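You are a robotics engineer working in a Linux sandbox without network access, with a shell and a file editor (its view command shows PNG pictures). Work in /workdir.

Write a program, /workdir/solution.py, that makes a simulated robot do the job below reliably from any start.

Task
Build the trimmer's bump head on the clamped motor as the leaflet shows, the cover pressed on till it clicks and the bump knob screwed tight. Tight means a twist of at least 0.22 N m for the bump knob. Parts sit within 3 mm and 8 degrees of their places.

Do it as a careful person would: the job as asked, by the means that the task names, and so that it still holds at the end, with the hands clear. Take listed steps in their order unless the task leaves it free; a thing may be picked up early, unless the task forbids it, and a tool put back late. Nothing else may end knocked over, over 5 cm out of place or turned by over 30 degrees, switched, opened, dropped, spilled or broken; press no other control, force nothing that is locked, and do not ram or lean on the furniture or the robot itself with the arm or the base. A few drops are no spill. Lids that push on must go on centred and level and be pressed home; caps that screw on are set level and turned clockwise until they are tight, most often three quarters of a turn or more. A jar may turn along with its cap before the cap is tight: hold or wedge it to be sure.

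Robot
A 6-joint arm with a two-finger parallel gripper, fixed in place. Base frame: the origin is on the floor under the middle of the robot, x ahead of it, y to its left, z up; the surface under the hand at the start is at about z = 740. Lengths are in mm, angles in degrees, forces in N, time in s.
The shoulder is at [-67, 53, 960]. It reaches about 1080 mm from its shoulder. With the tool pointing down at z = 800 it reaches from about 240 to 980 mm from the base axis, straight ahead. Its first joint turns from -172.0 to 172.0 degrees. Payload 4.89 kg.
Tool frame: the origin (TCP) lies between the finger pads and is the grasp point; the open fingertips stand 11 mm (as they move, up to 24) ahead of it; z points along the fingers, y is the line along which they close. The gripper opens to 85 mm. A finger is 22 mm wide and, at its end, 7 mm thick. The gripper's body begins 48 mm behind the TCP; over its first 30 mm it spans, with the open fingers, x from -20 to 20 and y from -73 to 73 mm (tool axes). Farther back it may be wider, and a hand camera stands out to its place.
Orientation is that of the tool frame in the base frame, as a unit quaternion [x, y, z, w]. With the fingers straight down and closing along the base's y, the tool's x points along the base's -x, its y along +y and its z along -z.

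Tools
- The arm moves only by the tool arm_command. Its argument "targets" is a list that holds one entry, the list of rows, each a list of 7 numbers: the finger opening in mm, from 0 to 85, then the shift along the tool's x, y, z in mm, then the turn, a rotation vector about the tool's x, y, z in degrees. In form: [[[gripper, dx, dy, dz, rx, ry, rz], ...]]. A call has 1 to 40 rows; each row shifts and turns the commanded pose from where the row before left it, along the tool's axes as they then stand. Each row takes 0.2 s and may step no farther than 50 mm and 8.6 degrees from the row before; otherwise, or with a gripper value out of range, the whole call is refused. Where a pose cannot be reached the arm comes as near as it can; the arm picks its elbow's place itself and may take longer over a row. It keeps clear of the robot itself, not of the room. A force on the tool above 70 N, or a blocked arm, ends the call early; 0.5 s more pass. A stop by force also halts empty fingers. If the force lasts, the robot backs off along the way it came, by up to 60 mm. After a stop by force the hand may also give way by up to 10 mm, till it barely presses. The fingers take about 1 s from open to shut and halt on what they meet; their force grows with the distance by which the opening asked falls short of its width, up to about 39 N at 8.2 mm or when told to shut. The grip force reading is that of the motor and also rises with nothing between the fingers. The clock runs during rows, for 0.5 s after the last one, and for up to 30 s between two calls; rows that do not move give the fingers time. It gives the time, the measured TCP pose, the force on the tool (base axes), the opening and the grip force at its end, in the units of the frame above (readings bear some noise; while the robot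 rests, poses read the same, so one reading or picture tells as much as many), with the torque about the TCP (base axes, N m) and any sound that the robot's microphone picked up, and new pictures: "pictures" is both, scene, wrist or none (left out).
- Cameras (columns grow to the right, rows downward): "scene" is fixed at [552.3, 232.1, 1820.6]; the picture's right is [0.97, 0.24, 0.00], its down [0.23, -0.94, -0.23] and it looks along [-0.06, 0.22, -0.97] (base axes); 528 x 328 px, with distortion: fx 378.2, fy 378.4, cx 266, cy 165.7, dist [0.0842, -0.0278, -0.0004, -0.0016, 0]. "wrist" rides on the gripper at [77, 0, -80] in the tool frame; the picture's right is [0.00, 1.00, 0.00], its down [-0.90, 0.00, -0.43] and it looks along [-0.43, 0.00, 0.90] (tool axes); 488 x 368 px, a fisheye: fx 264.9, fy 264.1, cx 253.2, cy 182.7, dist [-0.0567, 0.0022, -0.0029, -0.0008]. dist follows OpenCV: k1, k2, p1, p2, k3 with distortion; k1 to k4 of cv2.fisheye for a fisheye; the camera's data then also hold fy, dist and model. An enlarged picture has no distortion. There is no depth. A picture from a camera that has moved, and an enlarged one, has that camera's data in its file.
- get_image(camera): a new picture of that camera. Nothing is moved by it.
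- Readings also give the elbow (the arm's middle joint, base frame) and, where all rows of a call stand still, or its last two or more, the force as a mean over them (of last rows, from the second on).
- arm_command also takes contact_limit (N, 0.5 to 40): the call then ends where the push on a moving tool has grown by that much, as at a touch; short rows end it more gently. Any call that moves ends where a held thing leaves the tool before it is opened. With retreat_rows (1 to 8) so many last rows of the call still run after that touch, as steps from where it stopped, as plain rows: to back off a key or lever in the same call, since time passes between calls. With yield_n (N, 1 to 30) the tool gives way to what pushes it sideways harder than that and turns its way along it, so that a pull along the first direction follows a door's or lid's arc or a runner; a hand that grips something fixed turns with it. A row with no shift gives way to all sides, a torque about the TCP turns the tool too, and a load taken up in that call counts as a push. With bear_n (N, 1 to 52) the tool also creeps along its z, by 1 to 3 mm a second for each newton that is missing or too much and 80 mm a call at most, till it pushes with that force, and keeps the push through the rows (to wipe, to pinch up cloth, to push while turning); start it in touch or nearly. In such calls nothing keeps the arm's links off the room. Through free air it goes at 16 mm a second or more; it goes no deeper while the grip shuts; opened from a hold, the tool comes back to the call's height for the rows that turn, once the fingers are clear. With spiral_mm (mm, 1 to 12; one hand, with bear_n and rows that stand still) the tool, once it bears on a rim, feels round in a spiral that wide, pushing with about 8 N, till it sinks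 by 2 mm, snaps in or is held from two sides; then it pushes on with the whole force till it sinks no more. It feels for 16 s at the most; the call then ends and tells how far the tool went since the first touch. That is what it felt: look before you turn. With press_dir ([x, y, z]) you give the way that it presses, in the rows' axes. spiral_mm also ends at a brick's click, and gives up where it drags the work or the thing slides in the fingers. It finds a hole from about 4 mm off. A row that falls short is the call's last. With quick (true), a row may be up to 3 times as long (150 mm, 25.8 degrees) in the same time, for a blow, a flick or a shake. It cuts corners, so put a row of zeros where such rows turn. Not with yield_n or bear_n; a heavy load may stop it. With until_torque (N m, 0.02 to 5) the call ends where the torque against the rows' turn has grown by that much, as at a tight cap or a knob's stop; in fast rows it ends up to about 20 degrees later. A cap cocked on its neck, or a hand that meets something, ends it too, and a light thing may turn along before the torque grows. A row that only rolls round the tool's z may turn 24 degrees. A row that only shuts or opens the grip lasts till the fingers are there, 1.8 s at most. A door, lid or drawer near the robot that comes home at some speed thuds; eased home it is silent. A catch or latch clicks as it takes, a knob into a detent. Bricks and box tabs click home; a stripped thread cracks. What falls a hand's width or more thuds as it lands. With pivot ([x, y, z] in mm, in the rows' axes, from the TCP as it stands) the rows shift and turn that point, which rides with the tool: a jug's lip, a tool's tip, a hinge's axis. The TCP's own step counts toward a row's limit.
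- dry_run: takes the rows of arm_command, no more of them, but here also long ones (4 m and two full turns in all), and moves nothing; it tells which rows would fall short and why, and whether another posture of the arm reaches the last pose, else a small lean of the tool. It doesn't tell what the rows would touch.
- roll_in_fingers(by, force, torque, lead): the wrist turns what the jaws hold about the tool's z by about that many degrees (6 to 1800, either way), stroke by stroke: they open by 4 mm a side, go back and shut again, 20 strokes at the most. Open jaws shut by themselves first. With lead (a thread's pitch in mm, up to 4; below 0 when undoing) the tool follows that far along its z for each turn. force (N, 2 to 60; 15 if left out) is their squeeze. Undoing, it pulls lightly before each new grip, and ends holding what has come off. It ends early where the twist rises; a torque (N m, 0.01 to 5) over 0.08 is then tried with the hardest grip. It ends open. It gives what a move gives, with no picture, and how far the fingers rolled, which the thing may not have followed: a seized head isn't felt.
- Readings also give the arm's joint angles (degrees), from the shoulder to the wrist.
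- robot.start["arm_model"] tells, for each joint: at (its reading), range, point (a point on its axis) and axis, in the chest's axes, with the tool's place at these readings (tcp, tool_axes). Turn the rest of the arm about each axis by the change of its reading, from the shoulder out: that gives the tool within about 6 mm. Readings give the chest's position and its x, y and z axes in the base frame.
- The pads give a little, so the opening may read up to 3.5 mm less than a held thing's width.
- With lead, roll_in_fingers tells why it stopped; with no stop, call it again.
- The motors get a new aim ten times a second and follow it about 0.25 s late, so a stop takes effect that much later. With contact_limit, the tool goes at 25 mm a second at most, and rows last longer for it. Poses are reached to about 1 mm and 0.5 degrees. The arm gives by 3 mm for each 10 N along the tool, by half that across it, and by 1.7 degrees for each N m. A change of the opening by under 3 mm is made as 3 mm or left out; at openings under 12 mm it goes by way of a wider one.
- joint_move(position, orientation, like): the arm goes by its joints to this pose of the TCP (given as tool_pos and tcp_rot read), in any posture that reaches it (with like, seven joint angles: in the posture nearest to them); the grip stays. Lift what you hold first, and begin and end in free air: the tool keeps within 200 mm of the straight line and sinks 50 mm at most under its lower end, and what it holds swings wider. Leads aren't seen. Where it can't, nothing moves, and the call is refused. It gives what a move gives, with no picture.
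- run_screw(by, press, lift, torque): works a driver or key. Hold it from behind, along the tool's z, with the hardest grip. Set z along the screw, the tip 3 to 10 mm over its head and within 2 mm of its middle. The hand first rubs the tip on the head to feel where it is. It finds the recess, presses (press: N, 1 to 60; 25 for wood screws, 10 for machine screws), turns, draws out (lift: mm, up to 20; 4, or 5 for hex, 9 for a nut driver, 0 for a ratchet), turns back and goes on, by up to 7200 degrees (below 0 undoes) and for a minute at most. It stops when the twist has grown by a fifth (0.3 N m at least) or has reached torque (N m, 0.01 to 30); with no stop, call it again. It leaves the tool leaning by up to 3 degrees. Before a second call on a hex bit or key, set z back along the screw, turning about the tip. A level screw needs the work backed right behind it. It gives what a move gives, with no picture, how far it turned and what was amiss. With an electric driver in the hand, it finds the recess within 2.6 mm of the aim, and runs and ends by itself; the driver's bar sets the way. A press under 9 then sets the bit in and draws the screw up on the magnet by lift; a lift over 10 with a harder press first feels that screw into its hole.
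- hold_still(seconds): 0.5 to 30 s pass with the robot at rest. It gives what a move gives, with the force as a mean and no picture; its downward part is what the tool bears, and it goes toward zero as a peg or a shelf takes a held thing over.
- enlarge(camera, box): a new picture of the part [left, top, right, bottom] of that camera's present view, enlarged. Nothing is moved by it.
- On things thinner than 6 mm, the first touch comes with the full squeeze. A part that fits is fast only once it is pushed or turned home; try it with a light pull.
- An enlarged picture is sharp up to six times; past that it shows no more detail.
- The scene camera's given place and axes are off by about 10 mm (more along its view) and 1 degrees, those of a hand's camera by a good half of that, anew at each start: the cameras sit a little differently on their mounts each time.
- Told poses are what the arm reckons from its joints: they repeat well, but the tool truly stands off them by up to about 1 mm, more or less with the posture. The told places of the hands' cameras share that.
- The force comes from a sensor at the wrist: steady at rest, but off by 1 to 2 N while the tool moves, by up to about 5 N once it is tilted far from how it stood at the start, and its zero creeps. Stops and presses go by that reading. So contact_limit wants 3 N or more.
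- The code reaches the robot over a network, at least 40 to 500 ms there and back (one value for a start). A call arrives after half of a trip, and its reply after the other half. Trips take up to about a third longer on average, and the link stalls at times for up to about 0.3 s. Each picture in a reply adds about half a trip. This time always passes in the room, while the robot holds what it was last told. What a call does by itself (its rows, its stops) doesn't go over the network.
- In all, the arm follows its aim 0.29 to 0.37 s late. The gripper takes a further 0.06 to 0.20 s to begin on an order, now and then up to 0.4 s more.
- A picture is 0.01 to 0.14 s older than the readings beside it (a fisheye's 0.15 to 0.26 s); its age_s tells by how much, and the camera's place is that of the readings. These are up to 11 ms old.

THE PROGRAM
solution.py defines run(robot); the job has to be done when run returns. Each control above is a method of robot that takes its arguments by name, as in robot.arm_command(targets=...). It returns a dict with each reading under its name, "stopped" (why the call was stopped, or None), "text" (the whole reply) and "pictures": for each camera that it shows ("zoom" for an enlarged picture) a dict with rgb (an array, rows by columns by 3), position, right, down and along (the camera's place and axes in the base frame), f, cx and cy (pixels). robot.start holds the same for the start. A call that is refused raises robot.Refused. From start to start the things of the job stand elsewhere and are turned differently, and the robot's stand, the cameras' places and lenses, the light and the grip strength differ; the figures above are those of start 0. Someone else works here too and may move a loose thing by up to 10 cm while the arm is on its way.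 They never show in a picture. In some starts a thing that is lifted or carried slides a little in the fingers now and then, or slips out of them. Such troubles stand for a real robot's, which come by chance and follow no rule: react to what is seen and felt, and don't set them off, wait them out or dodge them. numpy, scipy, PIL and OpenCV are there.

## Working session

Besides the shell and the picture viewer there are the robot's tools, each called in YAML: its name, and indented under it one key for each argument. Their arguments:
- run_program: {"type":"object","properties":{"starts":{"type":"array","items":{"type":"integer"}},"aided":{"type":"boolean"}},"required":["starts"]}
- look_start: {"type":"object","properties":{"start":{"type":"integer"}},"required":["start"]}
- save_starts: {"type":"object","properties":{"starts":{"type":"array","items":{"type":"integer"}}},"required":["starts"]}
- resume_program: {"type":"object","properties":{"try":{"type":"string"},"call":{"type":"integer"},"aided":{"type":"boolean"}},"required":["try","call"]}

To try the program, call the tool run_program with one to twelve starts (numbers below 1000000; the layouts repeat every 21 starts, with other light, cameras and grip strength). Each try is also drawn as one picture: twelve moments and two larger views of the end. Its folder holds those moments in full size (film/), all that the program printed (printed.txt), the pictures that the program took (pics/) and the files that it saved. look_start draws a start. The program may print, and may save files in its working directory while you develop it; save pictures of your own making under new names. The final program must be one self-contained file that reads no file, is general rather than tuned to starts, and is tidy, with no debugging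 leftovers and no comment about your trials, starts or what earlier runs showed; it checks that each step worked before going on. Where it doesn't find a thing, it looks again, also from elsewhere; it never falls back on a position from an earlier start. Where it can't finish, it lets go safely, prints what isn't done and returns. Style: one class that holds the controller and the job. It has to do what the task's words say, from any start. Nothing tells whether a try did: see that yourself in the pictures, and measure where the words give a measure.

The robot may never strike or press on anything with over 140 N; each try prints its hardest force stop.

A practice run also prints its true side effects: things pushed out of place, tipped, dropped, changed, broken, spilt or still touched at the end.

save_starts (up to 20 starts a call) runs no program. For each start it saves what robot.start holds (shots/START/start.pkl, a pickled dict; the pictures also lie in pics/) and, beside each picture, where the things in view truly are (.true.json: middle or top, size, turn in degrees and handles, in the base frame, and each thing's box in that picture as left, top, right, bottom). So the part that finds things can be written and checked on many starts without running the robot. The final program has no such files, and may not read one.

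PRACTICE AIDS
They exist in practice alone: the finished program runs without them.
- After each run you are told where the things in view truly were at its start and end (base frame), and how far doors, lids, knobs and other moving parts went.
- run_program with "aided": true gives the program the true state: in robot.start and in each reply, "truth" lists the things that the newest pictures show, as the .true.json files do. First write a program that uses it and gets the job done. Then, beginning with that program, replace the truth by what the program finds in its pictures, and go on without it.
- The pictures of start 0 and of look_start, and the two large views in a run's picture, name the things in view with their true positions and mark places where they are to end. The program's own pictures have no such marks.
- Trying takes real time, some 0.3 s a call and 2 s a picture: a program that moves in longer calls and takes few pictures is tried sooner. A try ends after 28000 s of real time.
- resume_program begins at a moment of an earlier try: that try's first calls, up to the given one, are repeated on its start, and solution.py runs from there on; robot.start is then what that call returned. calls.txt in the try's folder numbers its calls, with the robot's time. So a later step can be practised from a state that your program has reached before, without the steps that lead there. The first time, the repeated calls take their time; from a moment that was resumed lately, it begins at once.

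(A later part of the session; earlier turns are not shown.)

```bash
cd /workdir; sed -n 420,849p dev/job.py
```

```text
        edges = [shape['edges']]
        for radius, low, high, count in shape['limbs']:
            for side in (-1, 1):
                angle = np.arctan2(y, x) + side * np.arccos(min(1.0, radius / (np.hypot(x, y) + 1e-9)))
                foot = radius * np.cos(angle), radius * np.sin(angle)
                edges.append(self.line((*foot, low), (*foot, high), count))
        edges = np.vstack(edges)
        pixels = self.project(view, self.apply(pose, edges[:, :3]))
        edges = edges[((pixels > 4) & (pixels < np.array(view['image'].shape[1::-1]) - 5)).all(axis=1)]
        blockers = [(shape, pose)] + [(self.shapes[name], T) for name, T in others]
        if view['camera'] == 'wrist':
            blockers.append((self.fingers(view['gap']), view['tool']))
        for body, T in blockers:
            into = self.inv(T)
            edges = edges[~self.hidden(body, self.apply(into @ pose, edges[:, :3]), self.apply(into, eye))]
        return edges

    def match_edges(self, view, edges, pose, span):
        """For each edge point, the clearest step in the picture within span pixels across the edge."""
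        pixels = self.project(view, self.apply(pose, edges[:, :3]))
        tangent = self.project(view, self.apply(pose, edges[:, :3] + 0.1 * edges[:, 3:])) - pixels
        tangent /= np.linalg.norm(tangent, axis=1, keepdims=True) + 1e-9
        normal = np.c_[-tangent[:, 1], tangent[:, 0]]
        across = np.arange(-span - 2, span + 2.01, 0.5)
        profile = 0
        for along in (-3, -1.5, 0, 1.5, 3):
            grid = ((pixels + along * tangent)[:, None] + across[:, None] * normal[:, None]).astype(np.float32)
            profile = profile + cv2.remap(view['image'], grid, None, cv2.INTER_LINEAR, borderMode=cv2.BORDER_REPLICATE) / 5
        slope = np.linalg.norm(profile[:, 4:] - profile[:, :-4], axis=2) / 2
        left, middle, right, across = slope[:, :-2], slope[:, 1:-1], slope[:, 2:], across[3:-3]
        merit = np.sqrt(middle) * (middle >= left) * (middle > right) * np.exp(-(across / span) ** 2)
        best = np.arange(len(merit)), merit.argmax(axis=1)
        a, b, c = left[best], middle[best], right[best]
        offset = across[best[1]] + 0.25 * np.clip((a - c) / np.minimum(a - 2 * b + c, -1e-6), -2, 2)
        return pixels + offset[:, None] * normal, normal, np.clip((b - 1) / 6, 0, 1) * (merit[best] > 0)

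    def fit(self, views, kind, pose, spread, spans=(8, 5, 3, 2), others=(), axes=None, mount_spread=(0,) * 6):
        """Moves the pose till the thing's edges lie on the pictures' edges, and tells the share of them that do.

        spread is the doubt in the pose's shift and turn along the axes, mount_spread that in the camera's mount.
        """
        sigma = np.array([*spread, *mount_spread], float)
        free, camera = sigma > 0, views[0]['camera']
        mount, values = self.mounts[camera], np.zeros(free.sum())
        axes = pose if axes is None else axes

        def unpack(values):
            v = np.zeros(12)
            v[free] = values
            self.mounts[camera] = mount @ self.frame(v[6:9], v[9:])
            return axes @ self.frame(v[:3], v[3:6]) @ self.inv(axes) @ pose

        def misses(values):
            T = unpack(values)
            return np.concatenate([((self.project(view, self.apply(T, edges[:, :3])) - found) * normal).sum(axis=1)
                                   for view, edges, found, normal, _ in matches])

        for span in spans:
            T = unpack(values)
            seen = [(view, self.seen_edges(view, kind, T, others)) for view in views]
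            matches = [(view, edges, *self.match_edges(view, edges, T, span)) for view, edges in seen if len(edges) > 12]
            if not matches:
                return unpack(0 * values), 0.0
            weight, prior = np.concatenate([match[4] for match in matches]), 1 / sigma[free] ** 2
            for _ in range(4):
                miss = misses(values)
                slopes = np.array([misses(values + 0.01 * e) - miss for e in np.eye(len(values))]).T / 0.01
                w = weight / (max(0.5, span / 5) ** 2 + miss ** 2) / 4
                values = values - np.linalg.solve(slopes.T * w @ slopes + np.diag(prior), slopes.T @ (w * miss) + prior * values)
        quality = float(np.mean((weight > 0.1) * (np.abs(misses(values)) < 1.3)))
        return unpack(values), quality

    def spans(self, view, pose, doubt):
        """Search widths in pixels for a fit that begins up to doubt mm off."""
        scale = view['f'] / np.linalg.norm(self.camera(view)[:3, 3] - pose[:3, 3])
        return [span for span in (18, 12, 8, 5, 3) if span < doubt * scale] + [2]

    def best_fit(self, view, kind, starts, spread, doubt, **options):
        fits = [self.fit([view], kind, pose, spread, self.spans(view, pose, doubt), **options) for pose in starts]
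        return max(fits, key=lambda fit: fit[1])

    def turned(self, kind, pose, turns=(0, -5, 5, -10, 10)):
        return [pose @ self.frame(turn=(0, 0, turn)) for turn in (turns if self.shapes[kind]['period'] else (0,))]

    def spot(self, view, kind, centre, half, count):
        """Places on the table near the centre where a part of this kind stands, the likeliest first."""
        found, spread = [], (2, 2, 0, 0, 0, 4 if self.shapes[kind]['period'] else 0)
        for score, pose in self.search(view, kind, centre, half, count):
            if score > 0.1:
                pose, quality = self.best_fit(view, kind, self.turned(kind, pose), spread, 2.5)
                found.append((score + quality, pose))
        return sorted(found, key=lambda item: -item[0])

    # ---------------------------------------------------------------- surveying the table

    def park(self, side):
        """Swings the arm out of the scene camera's view of the work."""
        eye = self.camera_frame(self.robot.start['pictures']['scene'])
        middle = eye[:3, 3] + eye[:3, 2] * (TABLE - eye[2, 3]) / eye[2, 2]
        away = 1 if self.wrap(self.bearing(middle) - self.bearing(eye[:3, 3])) > 0 else -1
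        angle = self.bearing(middle) + 50 * away * side
        place = self.shoulder + self.apply(self.frame(turn=(0, 0, angle)), (ELBOW_ROOM, 0, 0))
        self.lift(max(1.0, TRAVEL - self.tool[2, 3]))
        self.move(self.upright((*place[:2], TABLE + 300), angle))
        return middle

    def find_motor(self):
        for side in (1, -1):
            middle = self.park(side)
            view = self.overview()
            score, pose = self.search(view, 'motor', middle, 450)[0]
            pose, quality = self.fit([view], 'motor', pose, (3, 3, 0, 0, 0, 4))
            if score > 0.5:
                self.motor = pose
                return view
        raise RuntimeError('the motor was not found')

    def find_leaflet(self, view):
        yaws = self.yaw_of(self.motor) + np.arange(-45, 46, 1.5)
        score, pose = self.search(view, 'leaflet', self.apply(self.motor, (0, 250, 0)), 250, yaws=yaws)[0]
        self.leaflet = pose if score > 0.35 else None

    def calibrate(self):
        """Measures the motor's pose and the hand camera's true mount from views all round the motor."""
        self.jaws(85)
        hand, views = self.hand_points(85), []
        for twist, distance, lean in ((0, 260, -10), (30, 230, 0), (70, 230, 0), (115, 225, 0), (90, 260, -25),
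                                      (0, 230, -25), (-60, 230, 0), (-115, 225, 0), (-90, 260, 20), (0, 190, 10)):
            goal = self.look_pose(self.apply(self.motor, (0, 0, 45)), twist, distance, lean)
            if not self.reachable(goal) or self.clearance(goal, hand) < 12:
                continue
            self.travel(goal)
            view = self.close_up(self.apply(self.motor, (0, 0, 15)), 90 if views else 130)
            if not views:
                yaws = self.yaw_of(self.motor) + np.arange(-6, 7, 2)
                self.motor = self.search(view, 'motor', self.motor[:3, 3], 60, yaws=yaws)[0][1]
            views.append(view)
            self.refine_motor(views, (16, 10, 6, 3))
            if len(views) > 1:
                views.append(self.close_up(self.apply(self.motor, (0, 0, 90)), 30))
        quality = self.refine_motor(views, (5, 3, 2, 2)) if len(views) > 6 else 0
        if quality < 0.6:
            raise RuntimeError('the motor could not be measured')

    def refine_motor(self, views, spans):
        self.motor[2, 3] = TABLE
        self.motor, quality = self.fit(views, 'motor', self.motor, (8, 8, 0.2, 0, 0, 2), spans,
                                       mount_spread=(5, 5, 5, 0.6, 0.6, 0.6))
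        return quality

    def prepare(self):
        view = self.find_motor()
        self.find_leaflet(view)
        seen = self.motor.copy()
        self.calibrate()
        self.mounts['scene'] = self.inv(view['told']) @ self.motor @ self.inv(seen) @ view['told']
        self.fit([view], 'motor', self.motor, (0,) * 6, (5, 3, 2), mount_spread=(10, 10, 20, 0.5, 0.5, 1))
        self.find_leaflet(view)
        self.take_stock(view)

    def take_stock(self, view):
        self.loose = []

    def survey(self):
        self.surveys += 1
        self.park(1 if self.surveys % 2 else -1)
        self.take_stock(self.overview())

    # ---------------------------------------------------------------- taking a part

    def grips(self, kind):
        """Ways to hold a part: the TCP's pose in its frame, the width held, and whether it can be fitted so."""
        part = PARTS[kind]
        if kind == 'housing':
            holds = [(self.frame(turn=(0, 0, at + side)) @ self.frame((0, 45.1, 0), (0, 0, flip)), part['width'], True)
                     for at in range(-45, 46, 15) for side in (0, 180) for flip in (0, 180)]
        elif kind == 'eyelet':
            holds = [(self.frame(turn=(0, 0, at)), part['width'] if at % 180 else 17.0, at % 180 > 0) for at in range(0, 360, 90)]
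        else:
            holds = [(self.frame(turn=(0, 0, at)), part['width'], True) for at in range(0, 360, 10)]
        for place, width, proper in holds:
            for lean in (0, 7, -7, 14, -14, 20, -20, 26, -26, 34, -34, 42, -42):
                sink = 11 * np.sin(np.radians(abs(lean))) if kind in ('collar', 'cover') else 5 * np.sin(np.radians(abs(lean)))
                tips = self.upright((0, 0, part['tips'] + sink), 0) @ self.frame(turn=(0, lean, 0))
                pose = place @ tips @ self.frame((0.15 * lean, 0, -self.reach(width)))
                yield dict(pose=pose, width=width, wide=part['wide'] + width - part['width'], lean=lean,
                           proper=proper and not (kind == 'knob' and lean))

    def plan_grip(self, part):
        best, hands = (np.inf, None), {}
        for grip in self.grips(part['kind']):
            T = part['pose'] @ grip['pose']
            cost = 0.4 * abs(grip['lean']) + 0.02 * abs(self.twist(T)) + 12 * (not grip['proper'])
            if cost < best[0] and self.reachable(T):
                if grip['wide'] not in hands:
                    hands[grip['wide']] = self.hand_points(grip['wide'])
                room = self.clearance(T, hands[grip['wide']], part)
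                cost += 0.3 * max(0, 15 - room) + 4 * max(0, 4 - room)
                best = min(best, (cost, dict(grip, room=room)), key=lambda item: item[0])
        if best[1] is None:
            raise RuntimeError(f'the {part["kind"]} is out of reach')
        return best[1]

    def middle(self, kind, pose):
        return self.apply(pose, (0, 0, PARTS[kind]['height'] / 2))

    def sight(self, part, doubt):
        """Measures a loose part anew with the hand's camera; false if it is not where it was thought to be."""
        kind = part['kind']
        view = self.close_up(self.middle(kind, part['pose']), PARTS[kind]['radius'] + doubt + 8)
        found = self.spot(view, kind, part['pose'][:3, 3], doubt, 3)
        if not found or found[0][0] < 0.7:
            return False
        pose, period = found[0][1], self.shapes[kind]['period'] or 1e-9
        turn = self.wrap(self.yaw_of(pose) - self.yaw_of(part['pose']), period)
        part['pose'] = self.frame(pose[:3, 3], (0, 0, self.yaw_of(part['pose']) + turn))
        return True

    def approach(self, part):
        """Brings the open fingers right over a part, looking on the way; returns the grip, or None if it is gone."""
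        size = PARTS[part['kind']]
        for height, doubt in ((70, 18), (size['height'] + 10, 8)):
            grip = self.plan_grip(part)
            self.jaws(grip['wide'])
            self.travel(self.raised(part['pose'] @ grip['pose'], height - size['tips']))
            if not self.sight(part, doubt):
                return None
        return grip

    def holding(self):
        return abs(self.state['finger_gap'] - self.held['width']) < 3.2

    def measure_held(self):
        """Measures how the part lies in the fingers; false if it is not seen there."""
        kind = self.held['kind']
        pose = self.tool @ self.held['in_hand']
        view = self.close_up(self.middle(kind, pose), PARTS[kind]['radius'] + 10)
        pose, quality = self.best_fit(view, kind, self.turned(kind, pose, (0, -4, 4)), (1.5, 0.5, 1, 1, 2, 1.5), 2.0,
                                      axes=self.tool, others=self.head())
        self.held['in_hand'] = self.inv(self.tool) @ pose
        return quality > 0.35

    def pick(self, part):
        grip = self.approach(part)
        if grip is None:
            self.loose = [other for other in self.loose if other is not part]
            return False
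        goal = part['pose'] @ grip['pose']
        self.settle(self.raised(goal, self.tool[2, 3] - goal[2, 3]))
        self.lift(goal[2, 3] - self.tool[2, 3], 4.0, contact_limit=6)
        if self.tool[2, 3] < goal[2, 3] + 2.5:
            self.jaws(0)
            self.held = dict(grip, kind=part['kind'], in_hand=self.inv(self.tool) @ part['pose'])
            if self.holding():
                self.loose = [other for other in self.loose if other is not part]
                self.lift(25, 8.0)
                return self.holding() and self.measure_held()
            self.held = None
            self.jaws(grip['wide'])
        self.lift(60, 10.0)
        return False

    def let_go(self, rise=50):
        """Takes the load off, opens the fingers a little and draws them up."""
        push = self.state['contact_force'][2]
        if push > 3:
            self.lift(0.3 * (push - 2), 1.0)
        self.jaws(self.held['width'] + (5 if self.held['kind'] == 'eyelet' else 9))
        self.held = None
        self.lift(rise, 10.0)

    def poses_for(self, place, period):
        """Tool poses that put the held part at this place, the handiest first."""
        hand = self.hand_points(self.held['width'] + 9)
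        poses = [place @ self.frame(turn=(0, 0, turn)) @ self.inv(self.held['in_hand']) for turn in np.arange(0, 360, period or 10)]
        return sorted(poses, key=lambda T: 1000 * (not self.reachable(self.raised(T, 70))) + abs(self.twist(T))
                      + 10 * max(0, -self.clearance(self.raised(T, 45), hand)))

    def set_down(self):
        """Stands the held part on a free place near the motor."""
        kind = self.held['kind']
        places = self.apply(self.motor, [(x, y, 0) for x in range(-300, 301, 20) for y in range(-160, 61, 20)])
        room = np.minimum(self.room(places), PARTS[kind]['radius'] + 70)
        far = np.linalg.norm((places - self.shoulder)[:, :2], axis=1)
        way = np.linalg.norm(places - self.tool[:3, 3], axis=1)
        place = self.frame(places[np.argmax(room - np.maximum(0, far - 800) - 0.02 * way)], (0, 0, 0))
        goal = self.poses_for(place, 0)[0]
        self.travel(self.raised(goal, 15))
        if self.holding():
            self.lift(-22, 1.5, contact_limit=5)
            self.loose.append(dict(kind=kind, pose=self.frame(place[:3, 3], (0, 0, self.yaw_of(self.tool @ self.held['in_hand'])))))
        self.let_go()

    def take(self, kind):
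        """Tries once to get a part of this kind into a grip in which it can be fitted."""
        if not any(part['kind'] == kind for part in self.loose):
            self.survey()
        part = next((part for part in self.loose if part['kind'] == kind), None)
        if part is None:
            return False
        if self.pick(part) and self.held['proper']:
            return True
        if self.held and self.holding():
            self.set_down()
        self.held = None
        return False

    # ---------------------------------------------------------------- fitting a part

    def height_over(self, seat):
        return (self.tool @ self.held['in_hand'])[2, 3] - seat[2, 3]

    def hover(self, seat):
        """Holds the part level and exactly over its seat; false if it was lost on the way."""
        kind = self.held['kind']
        over = self.raised(seat, self.motor[2, 3] + (92 if kind == 'eyelet' else SHAFT_TIP + 6) - seat[2, 3])
        goal = self.poses_for(seat, self.shapes[kind]['period'])[0]
        over = self.raised(goal @ self.held['in_hand'], over[2, 3] - seat[2, 3])
        self.travel(self.raised(over @ self.inv(self.held['in_hand']), 8))
        if not (self.holding() and self.measure_held()):
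            return False
        self.settle(over @ self.inv(self.held['in_hand']))
        return self.holding()

    def lower(self, seat, slack, feel):
        """Lowers the held part by touch, feeling round if asked to; true once it is seen down on its seat."""
        for attempt in range(1 + feel):
            if attempt:
                self.send([[0] * 6] * 2, bear_n=8, spiral_mm=3, press_dir=[float(v) for v in -self.tool[2, :3]])
            self.lift(-self.height_over(seat) - 4, 2.0, contact_limit=6)
            if not self.holding():
                return False
            if self.height_over(seat) < slack:
                self.measure_held()
                pose = self.tool @ self.held['in_hand']
                return self.height_over(seat) < slack and self.apart(pose, seat) < 2.5 and pose[2, 2] > np.cos(np.radians(6))
        return False

    def press_cover(self):
        for _ in range(16):
            self.lift(-1.5, 0.5)
            if self.state.get('heard'):
                return True
            if self.state['contact_force'][2] > 48:
                break
        return False

    def screw_knob(self, seat):
        pivot = [float(v) for v in self.held['in_hand'][:2, 3]] + [0.0]
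        self.send([[0] * 6] * 3, bear_n=5)
        self.send([[0, 0, 0, 0, 0, 8]] * 16, bear_n=5, until_torque=KNOB_TORQUE, pivot=pivot)
        self.let_go(rise=0.1)
        for _ in range(8):
            self.jaws(60)
            self.settle(self.upright((*seat[:2, 3], self.tool[2, 3] - 0.8), self.bearing(seat[:3, 3])))
            self.state = self.robot.roll_in_fingers(by=720, force=20, torque=KNOB_TORQUE, lead=KNOB_PITCH)
            self.opening = self.state['finger_gap']
            if self.state['stopped'] and self.knob_is_tight(seat):
                self.lift(50, 10.0)
                return True
        return False

    def knob_is_tight(self, seat):
        """Turns the knob slowly with the hardest grip and reads the twist that it bears."""
        self.settle(self.upright((*seat[:2, 3], seat[2, 3] + PARTS['knob']['tips'] + self.reach(46)), self.bearing(seat[:3, 3])))
        self.rest()
        zero = self.state['torque'][2]
        self.jaws(0)
        for _ in range(12):
            self.send([[0, 0, 0, 0, 0, 0.5]] * 6, until_torque=0.1)
            self.rest()
            twist = self.state['torque'][2] - zero
            if twist > KNOB_TORQUE:
                break
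        self.jaws(60)
        return twist > KNOB_TORQUE

    def inspect(self, kind, seat):
        """The part's measured pose if it is seen at its seat, else None."""
        self.travel(self.look_pose(self.apply(self.motor, (0, 0, 85)), 0, 185))
        self.jaws(70)
        view = self.close_up(self.middle(kind, seat), PARTS[kind]['radius'] + 10)
        spread = (1, 1, 1, 1, 1, 2 if self.shapes[kind]['period'] else 0)
        pose, quality = self.best_fit(view, kind, self.turned(kind, seat, (0, -4, 4)), spread, 2.0, others=self.head())
        return pose if quality > 0.3 and np.linalg.norm((pose - seat)[:3, 3]) < 3 else None

    def install(self, kind, seat):
        for _ in range(8):
            if not self.take(kind):
                continue
            done = False
            for attempt in range(3):
                if not self.hover(seat):
                    break
                if self.lower(seat, dict(cover=5, knob=10).get(kind, 3), attempt):
                    done = self.press_cover() if kind == 'cover' else self.screw_knob(seat) if kind == 'knob' else True
                    if done or not self.held:
                        break
                self.lift(self.motor[2, 3] + SHAFT_TIP + 8 - seat[2, 3] - self.height_over(seat), 5.0)
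            if self.held and self.holding() and not done:
                self.set_down()
                continue
            if self.held:
                self.let_go()
            pose = self.inspect(kind, seat)
            if pose is not None:
                self.built.append(dict(kind=kind, pose=pose))
                return
        raise RuntimeError(f'the {kind} could not be fitted')

    def seat_of(self, kind, place):
        if kind in ('eyelet', 'cover'):
            housing = self.built[0]['pose']
            return self.frame((*housing[:2, 3], self.motor[2, 3]), (0, 0, self.yaw_of(housing))) @ self.frame(place)
        return self.motor @ self.frame(place)

    def build(self):
        try:
            self.prepare()
            for kind, place in STEPS:
                self.install(kind, self.seat_of(kind, place))
        except (RuntimeError, self.robot.Refused) as trouble:
            print(f'Stopped: {trouble}. Not done:', ', '.join(kind for kind, _ in STEPS[len(self.built):]))
            if self.held and self.holding():
                self.set_down()
        self.lift(max(20.0, TRAVEL + 30 - self.tool[2, 3]), 20.0)


def run(robot):
    BumpHeadBuilder(robot).build()
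```

```bash
cd /workdir; cat dev/dbg2.py dev/r1.py dev/r2.py; cat dev/t4.py; cat mont.py
```

```text
import pickle, os, time, traceback, functools
NAMES = dict(housing='spool housing', eyelet='line eyelet', spring='coil spring', collar='thrust collar', spool='wound spool', cover='housing cover', knob='bump knob')
class Spy:
    def __init__(s, robot): s.r = robot; s.n = 0; s.truth = {}; s.start = robot.start; s.Refused = robot.Refused; s.owner = None
    def __getattr__(s, name):
        f = getattr(s.r, name)
        def g(**k):
            s.n += 1
            out = f(**k)
            if out.get('truth') is not None: s.last_truth = out['truth']
            if 'tool_pos' in out and (out['stopped'] or out.get('heard') or name == 'roll_in_fingers' or 'spiral_mm' in k or 'short' in out['text']):
                extra = [l for l in out['text'].split('\n') if not l.startswith(('time', 'tool', 'tcp', 'contact', 'torque', 'finger', 'joint', 'elbow', 'chest', 'truth'))]
                print('      #%d %s' % (s.n, name), [e[:150].split(';')[0] for e in extra], out['tool_pos'], 'F', out['contact_force'], 'T', out['torque'], 'gap', out['finger_gap'])
            return out
        return g
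def fmt(T):
    return '[%.2f %.2f %.2f | %.1f %.1f %.1f]' % (*T[:3, 3], *BumpHeadBuilder.turn_of(T))
class Dev(BumpHeadBuilder):
    k = 0; tag = ''; depth = 0
    def log(self, *a):
        s = self.state
        print('%6.1f #%d' % (s['time_s'], self.robot.n), '  ' * self.depth, *a, '| z %.1f' % s['tool_pos'][2], 'F', s['contact_force'], 'gap', s['finger_gap'], flush=True)
    def make_view(self, picture, camera):
        v = super().make_view(picture, camera)
        self.k += 1; v['id'] = self.k
        d = dict(v, image=None, rgb=np.asarray(picture['rgb']), mounts=dict(self.mounts), tag=self.tag, motor=self.motor, leaflet=self.leaflet, loose=self.loose, built=self.built, held=self.held, truth=getattr(self.robot, 'last_truth', None), call=self.robot.n)
        pickle.dump(d, open('view_%03d.pkl' % self.k, 'wb'))
        return v
    def draw(self, view, kind, pose, others=(), text=''):
        if view['image'].shape[1] > 600: return
        im = (255 * (view['image'][..., ::-1] / 255) ** 0.75).astype(np.uint8).copy()
        e = self.seen_edges(view, kind, pose, others)
        for p in self.project(view, self.apply(pose, e[:, :3])):
            cv2.circle(im, tuple(int(v * 16) for v in p), 12, (0, 255, 0), -1, cv2.LINE_AA, 4)
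        cv2.putText(im, text, (4, 480), 0, 0.5, (255, 255, 0))
        cv2.imwrite('fit_%03d_%s_%s.jpg' % (view['id'], kind, self.tag), im)
    def fit(self, views, kind, pose, spread, spans=(8, 5, 3, 2), others=(), **k):
        P, q = super().fit(views, kind, pose, spread, spans, others, **k)
        if kind == 'motor':
            self.log('fit', kind, 'v%d' % views[-1]['id'], 'q %.2f' % q, 'mount', fmt(self.mounts[views[0]['camera']]), 'at', fmt(P))
        return P, q
    def best_fit(self, view, kind, starts, *a, **k):
        P, q = super().best_fit(view, kind, starts, *a, **k)
        if self.tag != 'spot':
            self.draw(view, kind, P, k.get('others', ()), 'q %.2f' % q)
            ax = k.get('axes', starts[0])
            self.log(self.tag, kind, 'v%d' % view['id'], 'q %.2f' % q, 'moved', fmt(self.inv(ax) @ P @ self.inv(starts[0]) @ ax))
        return P, q
    def spot(self, view, kind, *a, **k):
        tag, self.tag = self.tag, 'spot'
        f = super().spot(view, kind, *a, **k)
        self.tag = tag
        if f: self.draw(view, kind, f[0][1], (), 'm %.2f' % f[0][0])
        self.log('spot', kind, 'v%d' % view['id'], ['%.2f (%.1f %.1f %.0f)' % (m, *P[:2, 3], self.yaw_of(P)) for m, P in f[:4]])
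        return f
    def plan_grip(self, part):
        g = super().plan_grip(part)
        self.log('grip', part['kind'], 'twist %.0f lean %d room %.1f proper %s' % (self.twist(part['pose'] @ g['pose']), g['lean'], g['room'], g['proper']))
        return g
    def lower(self, seat, *a):
        r = super().lower(seat, *a)
        self.log('lowered', r, fmt(self.inv(seat) @ self.tool @ self.held['in_hand']))
        return r
    def rest(self):
        r = super().rest(); self.log('rest T', self.state['torque'], 'twist %.1f' % self.twist(self.tool)); return r
    def find_leaflet(self, view):
        super().find_leaflet(view); self.log('leaflet', None if self.leaflet is None else fmt(self.inv(self.motor) @ self.leaflet))
def traced(name):
    def g(self, *a, **k):
        tag, self.tag = self.tag, name
        self.depth += 1
        try:
            r = getattr(super(Traced, self), name)(*a, **k)
        finally:
            self.depth -= 1; self.tag = tag
        if name not in ('sight', 'measure_held', 'hover') or not r:
            self.log(name, *[x for x in a if isinstance(x, str)], '->', r if r is None or isinstance(r, (bool, np.bool_)) else 'ok')
        return r
    return g
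class Traced(Dev): pass
for _n in ('find_motor', 'calibrate', 'take_stock', 'survey', 'sight', 'measure_held', 'pick', 'set_down', 'hover', 'press_cover', 'screw_knob', 'knob_is_tight', 'inspect', 'install'):
    setattr(Traced, _n, traced(_n))

class Aided(Traced):
    def take_stock(self, view):
        T = self.robot.get_image(camera='scene')['truth']
        self.loose = [dict(kind=k, pose=self.frame((t['centre'][0] + 3, t['centre'][1] - 3, TABLE), (0, 0, t['yaw'] + 4))) for t in T for k in NAMES if NAMES[k] == t['name'] and t['foot_top_z'][0] < 745]
        self.log('stock', [(t['name'][-6:], t['centre'], t['yaw'], t['tilt']) for t in T if t['tilt'] or t['foot_top_z'][0] > 742])
        if self.surveys > 2: raise RuntimeError('too many surveys')
def run(robot):
    try:
        Aided(Spy(robot)).build()
    except Exception:
        print(traceback.format_exc())

def run(robot):
    b = BumpHeadBuilder(robot)
    def dry(poses):
        P = [b.tool] + poses
        rows = [[85.0, *map(float, s[:3, 3]), *map(float, b.turn_of(s))] for s in (b.inv(a) @ c for a, c in zip(P, P[1:]))]
        try:
            r = robot.dry_run(targets=[rows])
        except robot.Refused as e:
            return 'refused %s' % e
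        return r['text'].replace('\n', ' / ')[:420]
    def at(r, a, z, tw=0, lean=0):
        p = b.shoulder + b.apply(b.frame(turn=(0, 0, a)), (r, 0, 0))
        return b.upright((*p[:2], z), a + tw) @ b.frame(turn=(0, lean, 0))
    for z in (1040, 900, 770):
        for a in (-40, 0, 40, 75, 110):
            print(z, a, dry([at(560, a / 2, 1040)] + [at(r, a, z) for r in (560, 500, 460, 420, 380, 340)]))
    for tw in (-135, -90, 90, 135):
        print('tw', tw, dry([at(560, 40, 1040, tw / 2)] + [at(r, 40, 900, tw) for r in (560, 500, 460, 420, 380, 340)]))
    for tw, lean in ((0, 0), (0, -14), (0, -26), (-60, -34), (139, 14)):
        P = [at(r, 40, 897, tw, lean) for r in range(880, 1040, 20)]
        print('far', tw, lean, [round(b.wrist(T)[1]) for T in P], dry([at(700, 40, 1000, tw / 2, lean / 2)] + P))
import sys,pickle,json,time; sys.path.insert(0,'dev')
from job import *
class R: pass
Ms=pickle.load(open('dev/motors.pkl','rb'))
N=dict(housing='spool housing', eyelet='line eyelet', spring='coil spring', collar='thrust collar', spool='wound spool', cover='housing cover', knob='bump knob')
for i in range(20):
    r=R(); r.start=pickle.load(open(f'shots/{i}/start.pkl','rb')); b=BumpHeadBuilder(r)
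    sc=r.start['pictures']['scene']; K=np.array([[sc['f'],0,sc['cx']],[0,sc['fy'],sc['cy']],[0,0,1]])
    v=b.make_view(dict(sc,rgb=cv2.undistort(sc['rgb'],K,sc['dist'])),'scene')
    M=Ms[i] if i!=15 else b.frame((652,501,740),(0,0,-44))
    b.motor,q=b.fit([v],'motor',M,(3,3,0,0,0,4),spans=(3,2))
    t=time.time()
    yaws = b.yaw_of(b.motor) + np.arange(-45, 46, 1.5)
    f=b.search(v, 'leaflet', b.apply(b.motor, (0, 250, 0)), 250, 2,yaws=yaws)
    print(i,[(round(s,2),*np.round((b.inv(b.motor)@P)[:2,3]).tolist(),round(b.yaw_of(b.inv(b.motor)@P))) for s,P in f],round(time.time()-t,1))
    b.leaflet=f[0][1]
    T=json.load(open(f'shots/{i}/pics/000_scene.true.json'))['things']
    # align on the knob
    k=[t for t in T if t['name']==N['knob']][0]['centre']; P=b.search(v,'knob',k,40)[0][1]
    c=[t for t in T if t['name']==N['cover']][0]['centre']; Q=b.search(v,'cover',c,40)[0][1]
    d=(np.array(k)-P[:3,3]+np.array(c)-Q[:3,3])/2; d[2]=0
    b.motor=b.frame(d)@b.motor; b.leaflet=b.frame(d)@b.leaflet
    b.loose=[dict(kind=k,pose=b.frame((*t['centre'][:2],740),(0,0,t['yaw']))) for t in T for k in N if N[k]==t['name']]
    o=[]
    for kind,place in STEPS:
        p=next(p for p in b.loose if p['kind']==kind)
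        g=b.plan_grip(p); o.append('%s %d/%d/%.0f%s'%(kind[:3],b.twist(p['pose']@g['pose']),g['lean'],min(g['room'],99),'' if g['proper'] else '!'))
        b.loose=[q for q in b.loose if q is not p]; b.built.append(dict(kind=kind,pose=b.motor@b.frame(place)))
    print('    ',*o,round(time.time()-t,1))
import sys, cv2, numpy as np
def mont(files, out, cols=2, scale=1.0, label=True):
    ims=[cv2.imread(f) if isinstance(f,str) else f for f in files]
    ims=[cv2.resize(i,None,fx=scale,fy=scale,interpolation=cv2.INTER_CUBIC) for i in ims]
    h=max(i.shape[0] for i in ims); w=max(i.shape[1] for i in ims)
    rows=(len(ims)+cols-1)//cols
    M=np.zeros((rows*h,cols*w,3),np.uint8)
    for k,i in enumerate(ims):
        if label and isinstance(files[k],str):
            cv2.putText(i,files[k].replace('/pics','').replace('runs/','').replace('.png',''),(3,12),0,0.4,(0,255,255),1)
        M[(k//cols)*h:(k//cols)*h+i.shape[0],(k%cols)*w:(k%cols)*w+i.shape[1]]=i
    cv2.imwrite(out,M)
if __name__=='__main__':
    mont(sys.argv[4:],sys.argv[1],int(sys.argv[2]),float(sys.argv[3]))
```

```bash
cd /workdir; cat runs/012_start29/printed.txt | tail -120 | cut -c1-260; ls runs/012_start29 | head -30
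```

```text
 663.2 #398        rest T [-0.48, -0.42, 0.12] twist -3.7 | z 865.5 F [-2.2, -0.3, 0.0] gap 45.6
      #399 arm_command ['stopped in row 3: the torque grew by the amount asked'] [688.7, 476.5, 865.3] F [1.7, -0.9, -0.3] T [0.66, 0.45, -0.17] gap 45.6
 665.4 #400        rest T [0.56, 0.19, -0.21] twist -3.8 | z 865.2 F [2.1, -2.8, -0.3] gap 45.6
      #401 arm_command ['stopped in row 3: the torque grew by the amount asked'] [688.6, 476.5, 865.1] F [1.2, -2.8, -0.2] T [0.08, -0.18, -0.09] gap 45.6
 667.5 #402        rest T [-0.4, -0.5, 0.08] twist -3.8 | z 865.0 F [-0.8, -1.5, -0.5] gap 45.6
      #403 arm_command ['stopped in row 3: the torque grew by the amount asked'] [688.2, 476.7, 864.9] F [2.4, -3.0, -0.9] T [0.28, 0.32, -0.16] gap 45.6
 669.8 #404        rest T [0.16, 0.34, -0.17] twist -4.1 | z 864.7 F [2.6, -3.1, -0.3] gap 45.6
 671.1 #405      knob_is_tight -> False | z 864.7 F [0.4, -0.7, -0.2] gap 59.6
      #413 roll_in_fingers ['mean force: [0.21, -0.33, -0.3]', 'strokes: 2', 'stopped: the twist at the wrist rose to the torque asked for'] [689.2, 477.2, 863.1] F [0.3, -0.2, -0.4] T [0.04, 0.03, 0.03] gap 68.8
 698.2 #421        rest T [0.07, -0.01, 0.02] twist 0.4 | z 866.8 F [0.0, -0.3, -0.5] gap 68.8
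      #423 arm_command ['stopped in row 3: the torque grew by the amount asked'] [688.5, 476.8, 866.8] F [3.1, -1.6, 0.0] T [0.39, 0.37, -0.16] gap 46.0
 702.8 #424        rest T [0.42, 0.46, -0.25] twist -0.1 | z 866.8 F [0.6, -0.6, -0.2] gap 46.0
      #425 arm_command ['stopped in row 4: the torque grew by the amount asked'] [688.5, 476.7, 866.7] F [-1.7, 0.3, 1.0] T [0.1, 0.18, -0.02] gap 46.0
 705.3 #426        rest T [-0.07, -0.11, 0.01] twist -0.8 | z 866.6 F [-2.7, 0.4, 0.7] gap 45.6
      #427 arm_command ['stopped in row 4: the torque grew by the amount asked'] [688.5, 476.7, 866.6] F [-2.8, 0.8, 0.6] T [-0.37, -0.36, 0.09] gap 45.6
 707.7 #428        rest T [0.0, 0.11, 0.02] twist -1.2 | z 866.4 F [-2.8, 1.1, 1.2] gap 45.6
      #429 arm_command ['stopped in row 4: the torque grew by the amount asked'] [688.4, 476.8, 866.4] F [-0.8, 0.4, -0.3] T [0.47, 0.45, -0.11] gap 45.6
 710.1 #430        rest T [0.59, 0.47, -0.23] twist -1.5 | z 866.2 F [1.0, -0.6, 0.2] gap 45.6
      #431 arm_command ['stopped in row 3: the torque grew by the amount asked'] [688.4, 476.7, 866.0] F [-3.2, 0.8, 0.9] T [-0.02, 0.04, 0.11] gap 45.6
 712.4 #432        rest T [-0.04, 0.11, 0.07] twist -1.7 | z 865.9 F [-2.5, 1.2, 0.4] gap 45.6
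      #433 arm_command ['stopped in row 3: the torque grew by the amount asked'] [688.4, 476.4, 865.5] F [0.5, 0.5, -0.2] T [0.49, 0.5, -0.13] gap 45.6
 714.7 #434        rest T [0.67, 0.44, -0.22] twist -1.9 | z 865.3 F [2.4, -1.9, -0.1] gap 45.6
      #435 arm_command ['stopped in row 3: the torque grew by the amount asked'] [688.3, 476.3, 865.2] F [2.6, -1.6, -0.4] T [0.54, 0.27, -0.18] gap 45.6
 717.0 #436        rest T [0.6, 0.31, -0.2] twist -2.0 | z 865.0 F [2.7, -1.7, -0.3] gap 45.6
      #437 arm_command ['stopped in row 3: the torque grew by the amount asked'] [688.2, 476.4, 865.0] F [-0.6, 0.5, -0.5] T [0.48, 0.39, -0.06] gap 45.6
 719.2 #438        rest T [0.4, 0.45, -0.1] twist -2.3 | z 864.9 F [-0.3, 0.8, 0.0] gap 45.6
      #439 arm_command ['stopped in row 3: the torque grew by the amount asked'] [688.2, 476.4, 864.7] F [2.5, -2.2, -0.4] T [0.37, 0.06, -0.13] gap 45.6
 721.4 #440        rest T [0.38, 0.13, -0.16] twist -2.4 | z 864.6 F [2.7, -2.0, -0.2] gap 45.6
      #441 arm_command ['stopped in row 3: the torque grew by the amount asked'] [688.0, 476.4, 864.4] F [-2.3, 1.9, 0.1] T [-0.15, 0.07, 0.15] gap 45.6
 723.6 #442        rest T [-0.25, 0.02, 0.12] twist -2.5 | z 864.3 F [-2.4, 1.8, -0.1] gap 45.6
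      #443 arm_command ['stopped in row 3: the torque grew by the amount asked'] [687.9, 476.4, 864.1] F [-0.8, 2.1, -0.6] T [0.0, 0.27, 0.06] gap 45.6
 725.9 #444        rest T [0.43, 0.4, -0.04] twist -2.8 | z 864.0 F [-0.2, 0.7, -0.7] gap 45.6
      #445 arm_command ['stopped in row 4: the torque grew by the amount asked'] [687.8, 476.2, 863.7] F [1.8, -2.2, -0.5] T [0.39, 0.04, -0.18] gap 45.2
 728.3 #446        rest T [-0.1, -0.31, -0.04] twist -2.9 | z 863.5 F [0.8, -2.6, -0.9] gap 45.2
 729.6 #447      knob_is_tight -> False | z 863.5 F [0.2, -0.5, -0.4] gap 60.8
      #450 roll_in_fingers ['mean force: [0.24, -0.1, -0.66]', 'strokes: 2', 'stopped: the twist at the wrist rose to the torque asked for'] [689.1, 477.0, 863.5] F [0.4, 0.0, -0.5] T [0.03, 0.04, 0.04] gap 68.8
 750.9 #457        rest T [0.07, 0.02, 0.03] twist -0.0 | z 867.8 F [0.2, -0.3, -0.9] gap 68.8
      #459 arm_command ['stopped in row 3: the torque grew by the amount asked'] [689.0, 477.1, 867.9] F [-1.9, 0.0, 0.6] T [-0.18, -0.18, 0.06] gap 46.0
 755.3 #460        rest T [0.03, 0.12, -0.05] twist -0.6 | z 867.8 F [-2.1, 0.1, 0.5] gap 46.0
      #461 arm_command ['stopped in row 4: the torque grew by the amount asked'] [689.0, 477.1, 867.7] F [-2.1, 0.7, 0.7] T [-0.04, 0.01, 0.05] gap 46.0
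 757.7 #462        rest T [0.18, 0.22, -0.08] twist -1.1 | z 867.6 F [-1.6, 0.2, 0.6] gap 46.0
      #463 arm_command ['stopped in row 4: the torque grew by the amount asked'] [689.0, 477.1, 867.6] F [-2.2, 0.4, 0.9] T [-0.07, -0.05, 0.05] gap 46.0
 760.1 #464        rest T [-0.14, -0.13, 0.0] twist -1.5 | z 867.5 F [-2.4, 0.4, 0.7] gap 46.0
      #465 arm_command ['stopped in row 4: the torque grew by the amount asked'] [689.0, 477.0, 867.5] F [-2.2, 0.6, 0.3] T [-0.11, -0.06, 0.05] gap 46.0
 762.5 #466        rest T [-0.21, -0.14, 0.0] twist -2.0 | z 867.4 F [-2.4, 0.9, 0.6] gap 46.0
      #467 arm_command ['stopped in row 4: the torque grew by the amount asked'] [688.9, 477.0, 867.4] F [-2.4, 0.8, 0.8] T [-0.21, -0.22, 0.06] gap 45.6
 764.9 #468        rest T [-0.03, 0.02, -0.01] twist -2.6 | z 867.3 F [-2.1, 0.5, 0.6] gap 45.6
      #469 arm_command ['stopped in row 4: the torque grew by the amount asked'] [688.9, 477.0, 867.1] F [1.1, 0.0, -0.2] T [0.53, 0.52, -0.18] gap 45.6
 767.3 #470        rest T [0.19, -0.08, -0.17] twist -3.0 | z 866.9 F [2.5, -2.5, -0.6] gap 45.6
      #471 arm_command ['stopped in row 3: the torque grew by the amount asked'] [688.8, 476.9, 866.8] F [0.9, 0.3, -0.8] T [0.5, 0.54, -0.2] gap 45.6
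 769.6 #472        rest T [0.11, -0.12, -0.15] twist -3.4 | z 866.6 F [2.1, -2.2, -0.5] gap 45.6
      #473 arm_command ['stopped in row 3: the torque grew by the amount asked'] [688.7, 476.8, 866.5] F [2.9, -2.5, -0.1] T [0.4, 0.14, -0.13] gap 45.6
 771.9 #474        rest T [-0.36, -0.49, 0.04] twist -3.5 | z 866.3 F [-0.1, -1.3, -0.4] gap 45.6
      #475 arm_command ['stopped in row 3: the torque grew by the amount asked'] [688.7, 476.8, 866.2] F [1.8, -2.5, -0.9] T [0.09, -0.22, -0.07] gap 45.6
 774.2 #476        rest T [-0.19, 0.05, 0.11] twist -3.7 | z 866.0 F [-2.4, 1.3, 0.4] gap 45.6
      #477 arm_command ['stopped in row 3: the torque grew by the amount asked'] [688.6, 476.8, 865.9] F [2.4, -2.2, -0.5] T [0.58, 0.24, -0.12] gap 45.6
 776.4 #478        rest T [-0.54, -0.53, 0.08] twist -3.8 | z 865.8 F [-1.3, -1.2, 0.0] gap 45.6
      #479 arm_command ['stopped in row 3: the torque grew by the amount asked'] [688.5, 476.8, 865.6] F [0.2, -1.9, -0.7] T [-0.32, -0.38, 0.07] gap 45.6
 778.7 #480        rest T [-0.33, -0.11, 0.14] twist -4.0 | z 865.5 F [-2.6, 1.7, 0.5] gap 45.6
      #481 arm_command ['stopped in row 3: the torque grew by the amount asked'] [688.3, 476.6, 865.2] F [1.6, -0.5, -0.3] T [0.67, 0.47, -0.17] gap 45.6
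 781.0 #482        rest T [0.24, -0.12, -0.14] twist -4.2 | z 865.0 F [1.5, -3.3, -0.1] gap 45.6
 782.3 #483      knob_is_tight -> False | z 865.0 F [0.0, -0.4, -0.5] gap 59.6
      #485 roll_in_fingers ['mean force: [-0.19, -0.71, -0.28]', 'strokes: 2', 'stopped: the twist at the wrist rose to the torque asked for'] [688.9, 477.0, 864.6] F [0.1, -0.9, -0.3] T [0.14, 0.02, 0.04] gap 68.8
 803.6 #493        rest T [0.09, -0.02, 0.05] twist 0.1 | z 866.3 F [-0.2, -0.5, -0.6] gap 68.8
      #495 arm_command ['stopped in row 3: the torque grew by the amount asked'] [689.5, 477.6, 866.4] F [1.9, -1.9, -0.1] T [-0.12, -0.35, 0.03] gap 46.0
 808.0 #496        rest T [-0.22, -0.38, -0.07] twist -0.5 | z 866.3 F [1.1, -1.2, -0.4] gap 46.0
      #497 arm_command ['stopped in row 3: the torque grew by the amount asked'] [689.4, 477.5, 866.2] F [-0.1, -0.2, 0.0] T [0.37, 0.43, -0.15] gap 46.0
 810.3 #498        rest T [0.44, 0.44, -0.24] twist -0.9 | z 866.1 F [0.7, -0.7, -0.4] gap 46.0
      #499 arm_command ['stopped in row 4: the torque grew by the amount asked'] [689.4, 477.5, 866.1] F [1.5, -1.0, 0.0] T [0.48, 0.36, -0.23] gap 46.0
 812.7 #500        rest T [0.42, 0.43, -0.25] twist -1.4 | z 866.0 F [1.1, -0.3, -0.3] gap 46.0
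      #501 arm_command ['stopped in row 4: the torque grew by the amount asked'] [689.4, 477.3, 865.9] F [-0.7, 0.2, 0.1] T [-0.36, -0.41, -0.05] gap 45.6
 815.1 #502        rest T [-0.34, -0.35, -0.07] twist -2.0 | z 865.9 F [-0.4, -0.1, -0.4] gap 45.6
      #503 arm_command ['stopped in row 4: the torque grew by the amount asked'] [689.4, 477.3, 865.8] F [-0.8, 0.6, 0.1] T [0.34, 0.48, -0.04] gap 45.6
 817.5 #504        rest T [0.63, 0.56, -0.22] twist -2.4 | z 865.6 F [1.6, -1.1, 0.3] gap 45.6
      #505 arm_command ['stopped in row 3: the torque grew by the amount asked'] [689.3, 477.2, 865.5] F [0.8, -1.5, -0.6] T [-0.22, -0.39, -0.01] gap 45.6
 819.9 #506        rest T [-0.47, -0.44, 0.06] twist -2.6 | z 865.4 F [-1.5, -0.7, 0.3] gap 45.6
      #507 arm_command ['stopped in row 3: the torque grew by the amount asked'] [689.2, 477.1, 865.2] F [1.4, 0.0, -0.5] T [0.58, 0.55, -0.17] gap 45.6
 822.2 #508        rest T [0.53, 0.32, -0.19] twist -3.0 | z 865.1 F [2.3, -2.0, -0.2] gap 45.6
      #509 arm_command ['stopped in row 3: the torque grew by the amount asked'] [689.1, 477.0, 864.9] F [0.9, 0.0, -0.4] T [0.67, 0.5, -0.17] gap 45.6
 824.5 #510        rest T [0.61, 0.38, -0.2] twist -3.2 | z 864.8 F [2.7, -2.0, -0.5] gap 45.6
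      #511 arm_command ['stopped in row 3: the torque grew by the amount asked'] [689.1, 477.0, 864.7] F [0.3, 0.1, -0.2] T [0.56, 0.5, -0.11] gap 45.6
 826.7 #512        rest T [0.64, 0.49, -0.15] twist -3.2 | z 864.7 F [1.9, -0.9, -0.5] gap 45.6
      #513 arm_command ['stopped in row 3: the torque grew by the amount asked'] [689.1, 477.0, 864.5] F [-0.9, 1.4, -0.4] T [0.21, 0.32, 0.03] gap 45.6
 828.9 #514        rest T [0.63, 0.46, -0.19] twist -3.4 | z 864.4 F [1.9, -1.1, -0.4] gap 45.6
      #515 arm_command ['stopped in row 3: the torque grew by the amount asked'] [689.0, 477.0, 864.2] F [2.6, -3.0, -0.5] T [0.48, 0.19, -0.2] gap 45.6
 831.2 #516        rest T [-0.54, -0.32, 0.16] twist -3.6 | z 864.1 F [-1.9, 0.1, -0.2] gap 45.6
      #517 arm_command ['stopped in row 3: the torque grew by the amount asked'] [689.1, 476.8, 863.9] F [2.3, -2.1, -0.4] T [0.58, 0.35, -0.18] gap 45.6
 833.4 #518        rest T [0.33, 0.04, -0.13] twist -3.7 | z 863.8 F [2.3, -3.0, -0.3] gap 45.6
 834.7 #519      knob_is_tight -> False | z 863.8 F [0.3, -0.3, 0.0] gap 59.6
      #527 roll_in_fingers ['mean force: [0.19, -0.37, -0.24]', 'strokes: 2', 'stopped: the twist at the wrist rose to the torque asked for'] [688.8, 477.0, 862.3] F [0.2, -0.4, -0.2] T [0.07, 0.04, 0.04] gap 68.8
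 862.1 #535        rest T [0.02, 0.03, 0.02] twist 0.2 | z 866.7 F [0.3, -0.1, 0.2] gap 68.8
      #537 arm_command ['stopped in row 3: the torque grew by the amount asked'] [688.8, 476.9, 866.9] F [-0.9, -0.1, 0.9] T [0.16, 0.35, 0.03] gap 45.6
 866.5 #538        rest T [0.31, 0.48, -0.1] twist -0.6 | z 866.8 F [-1.0, 0.3, 0.0] gap 45.6
      #539 arm_command ['stopped in row 4: the torque grew by the amount asked'] [688.7, 476.8, 866.6] F [-1.8, 2.0, 1.0] T [-0.04, 0.34, 0.04] gap 45.6
 868.9 #540        rest T [0.54, 0.62, -0.22] twist -0.9 | z 866.5 F [1.9, -0.7, -0.3] gap 45.6
      #541 arm_command ['stopped in row 4: the torque grew by the amount asked'] [688.8, 476.7, 866.3] F [-2.5, 1.2, 0.7] T [-0.04, 0.26, 0.08] gap 45.6
 871.3 #542        rest T [-0.12, 0.15, 0.07] twist -1.2 | z 866.1 F [-2.6, 1.2, 0.5] gap 45.6
      #543 arm_command ['stopped in row 3: the torque grew by the amount asked'] [688.7, 476.6, 866.0] F [-3.1, 1.6, 1.5] T [-0.34, -0.05, 0.14] gap 45.6
 873.6 #544        rest T [0.51, 0.53, -0.15] twist -1.5 | z 865.9 F [-0.1, 0.5, -0.2] gap 45.6
      #545 arm_command ['stopped in row 4: the torque grew by the amount asked'] [688.6, 476.5, 865.4] F [2.9, -2.3, -0.1] T [0.3, 0.12, -0.16] gap 45.6
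 876.0 #546        rest T [-0.11, -0.26, -0.04] twist -1.6 | z 865.2 F [1.3, -2.3, -0.2] gap 45.6
      #547 arm_command ['stopped in row 3: the torque grew by the amount asked'] [688.6, 476.5, 865.1] F [2.6, -2.4, -0.4] T [0.33, 0.08, -0.14] gap 45.6
 878.2 #548        rest T [0.38, 0.16, -0.18] twist -1.9 | z 865.0 F [2.8, -2.5, -0.3] gap 45.6
      #549 arm_command ['stopped in row 3: the torque grew by the amount asked'] [688.5, 476.7, 865.1] F [-0.5, 1.2, 0.1] T [0.28, 0.44, -0.04] gap 45.6
 880.5 #550        rest T [0.33, 0.46, -0.04] twist -2.0 | z 865.0 F [-0.6, 0.9, -0.4] gap 45.6
      #551 arm_command ['stopped in row 3: the torque grew by the amount asked'] [688.4, 476.7, 864.8] F [2.7, -2.5, -0.2] T [0.49, 0.22, -0.14] gap 45.6
 882.6 #552        rest T [0.54, 0.2, -0.17] twist -2.2 | z 864.7 F [2.3, -2.6, -0.5] gap 45.6
      #553 arm_command ['stopped in row 3: the torque grew by the amount asked'] [688.2, 476.4, 864.2] F [-1.5, 2.0, 0.0] T [0.09, 0.35, 0.02] gap 45.6
 884.9 #554        rest T [0.13, 0.28, 0.03] twist -2.3 | z 864.1 F [-1.9, 1.6, -0.5] gap 45.6
      #555 arm_command ['stopped in row 3: the torque grew by the amount asked'] [688.1, 476.4, 863.9] F [2.7, -2.3, -0.2] T [0.56, 0.3, -0.14] gap 45.6
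 887.1 #556        rest T [0.56, 0.37, -0.12] twist -2.4 | z 863.8 F [3.0, -2.1, 0.0] gap 45.2
      #557 arm_command ['stopped in row 3: the torque grew by the amount asked'] [688.1, 476.4, 863.9] F [0.5, -2.7, -0.1] T [-0.13, -0.32, -0.02] gap 45.2
 889.2 #558        rest T [-0.16, -0.34, -0.02] twist -2.5 | z 863.8 F [0.2, -2.6, 0.1] gap 45.2
      #559 arm_command ['stopped in row 3: the torque grew by the amount asked'] [688.0, 476.3, 863.6] F [0.0, 1.4, -0.1] T [0.35, 0.42, -0.04] gap 45.2
 891.5 #560        rest T [0.34, 0.47, -0.03] twist -2.6 | z 863.5 F [0.0, 1.2, -0.2] gap 45.2
 892.8 #561      knob_is_tight -> False | z 863.5 F [0.1, -0.2, -0.2] gap 60.8
 892.8 #561    screw_knob -> False | z 863.5 F [0.1, -0.2, -0.2] gap 60.8
 895.2 #564      inspect knob v69 q 0.80 moved [0.11 0.21 -0.26 | -0.4 -0.1 -0.0] | z 912.5 F [0.5, -0.2, 0.0] gap 70.8
 895.2 #564    inspect knob -> ok | z 912.5 F [0.5, -0.2, 0.0] gap 70.8
 895.2 #564  install knob -> None | z 912.5 F [0.5, -0.2, 0.0] gap 70.8
calls.txt
film
film.png
fit_021_housing_sight.jpg
fit_022_housing_sight.jpg
fit_023_housing_measure_held.jpg
fit_024_housing_measure_held.jpg
fit_025_housing_measure_held.jpg
fit_026_housing_inspect.jpg
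fit_027_eyelet_sight.jpg
fit_028_eyelet_sight.jpg
fit_029_eyelet_measure_held.jpg
fit_030_eyelet_measure_held.jpg
fit_031_eyelet_measure_held.jpg
fit_032_eyelet_inspect.jpg
fit_033_eyelet_sight.jpg
fit_034_eyelet_sight.jpg
fit_035_eyelet_measure_held.jpg
fit_036_eyelet_measure_held.jpg
fit_037_eyelet_measure_held.jpg
fit_038_eyelet_inspect.jpg
fit_039_spring_sight.jpg
fit_040_spring_sight.jpg
fit_041_spring_measure_held.jpg
fit_042_spring_measure_held.jpg
fit_043_spring_measure_held.jpg
fit_044_spring_inspect.jpg
fit_045_collar_sight.jpg
fit_046_collar_sight.jpg
fit_047_collar_measure_held.jpg
```

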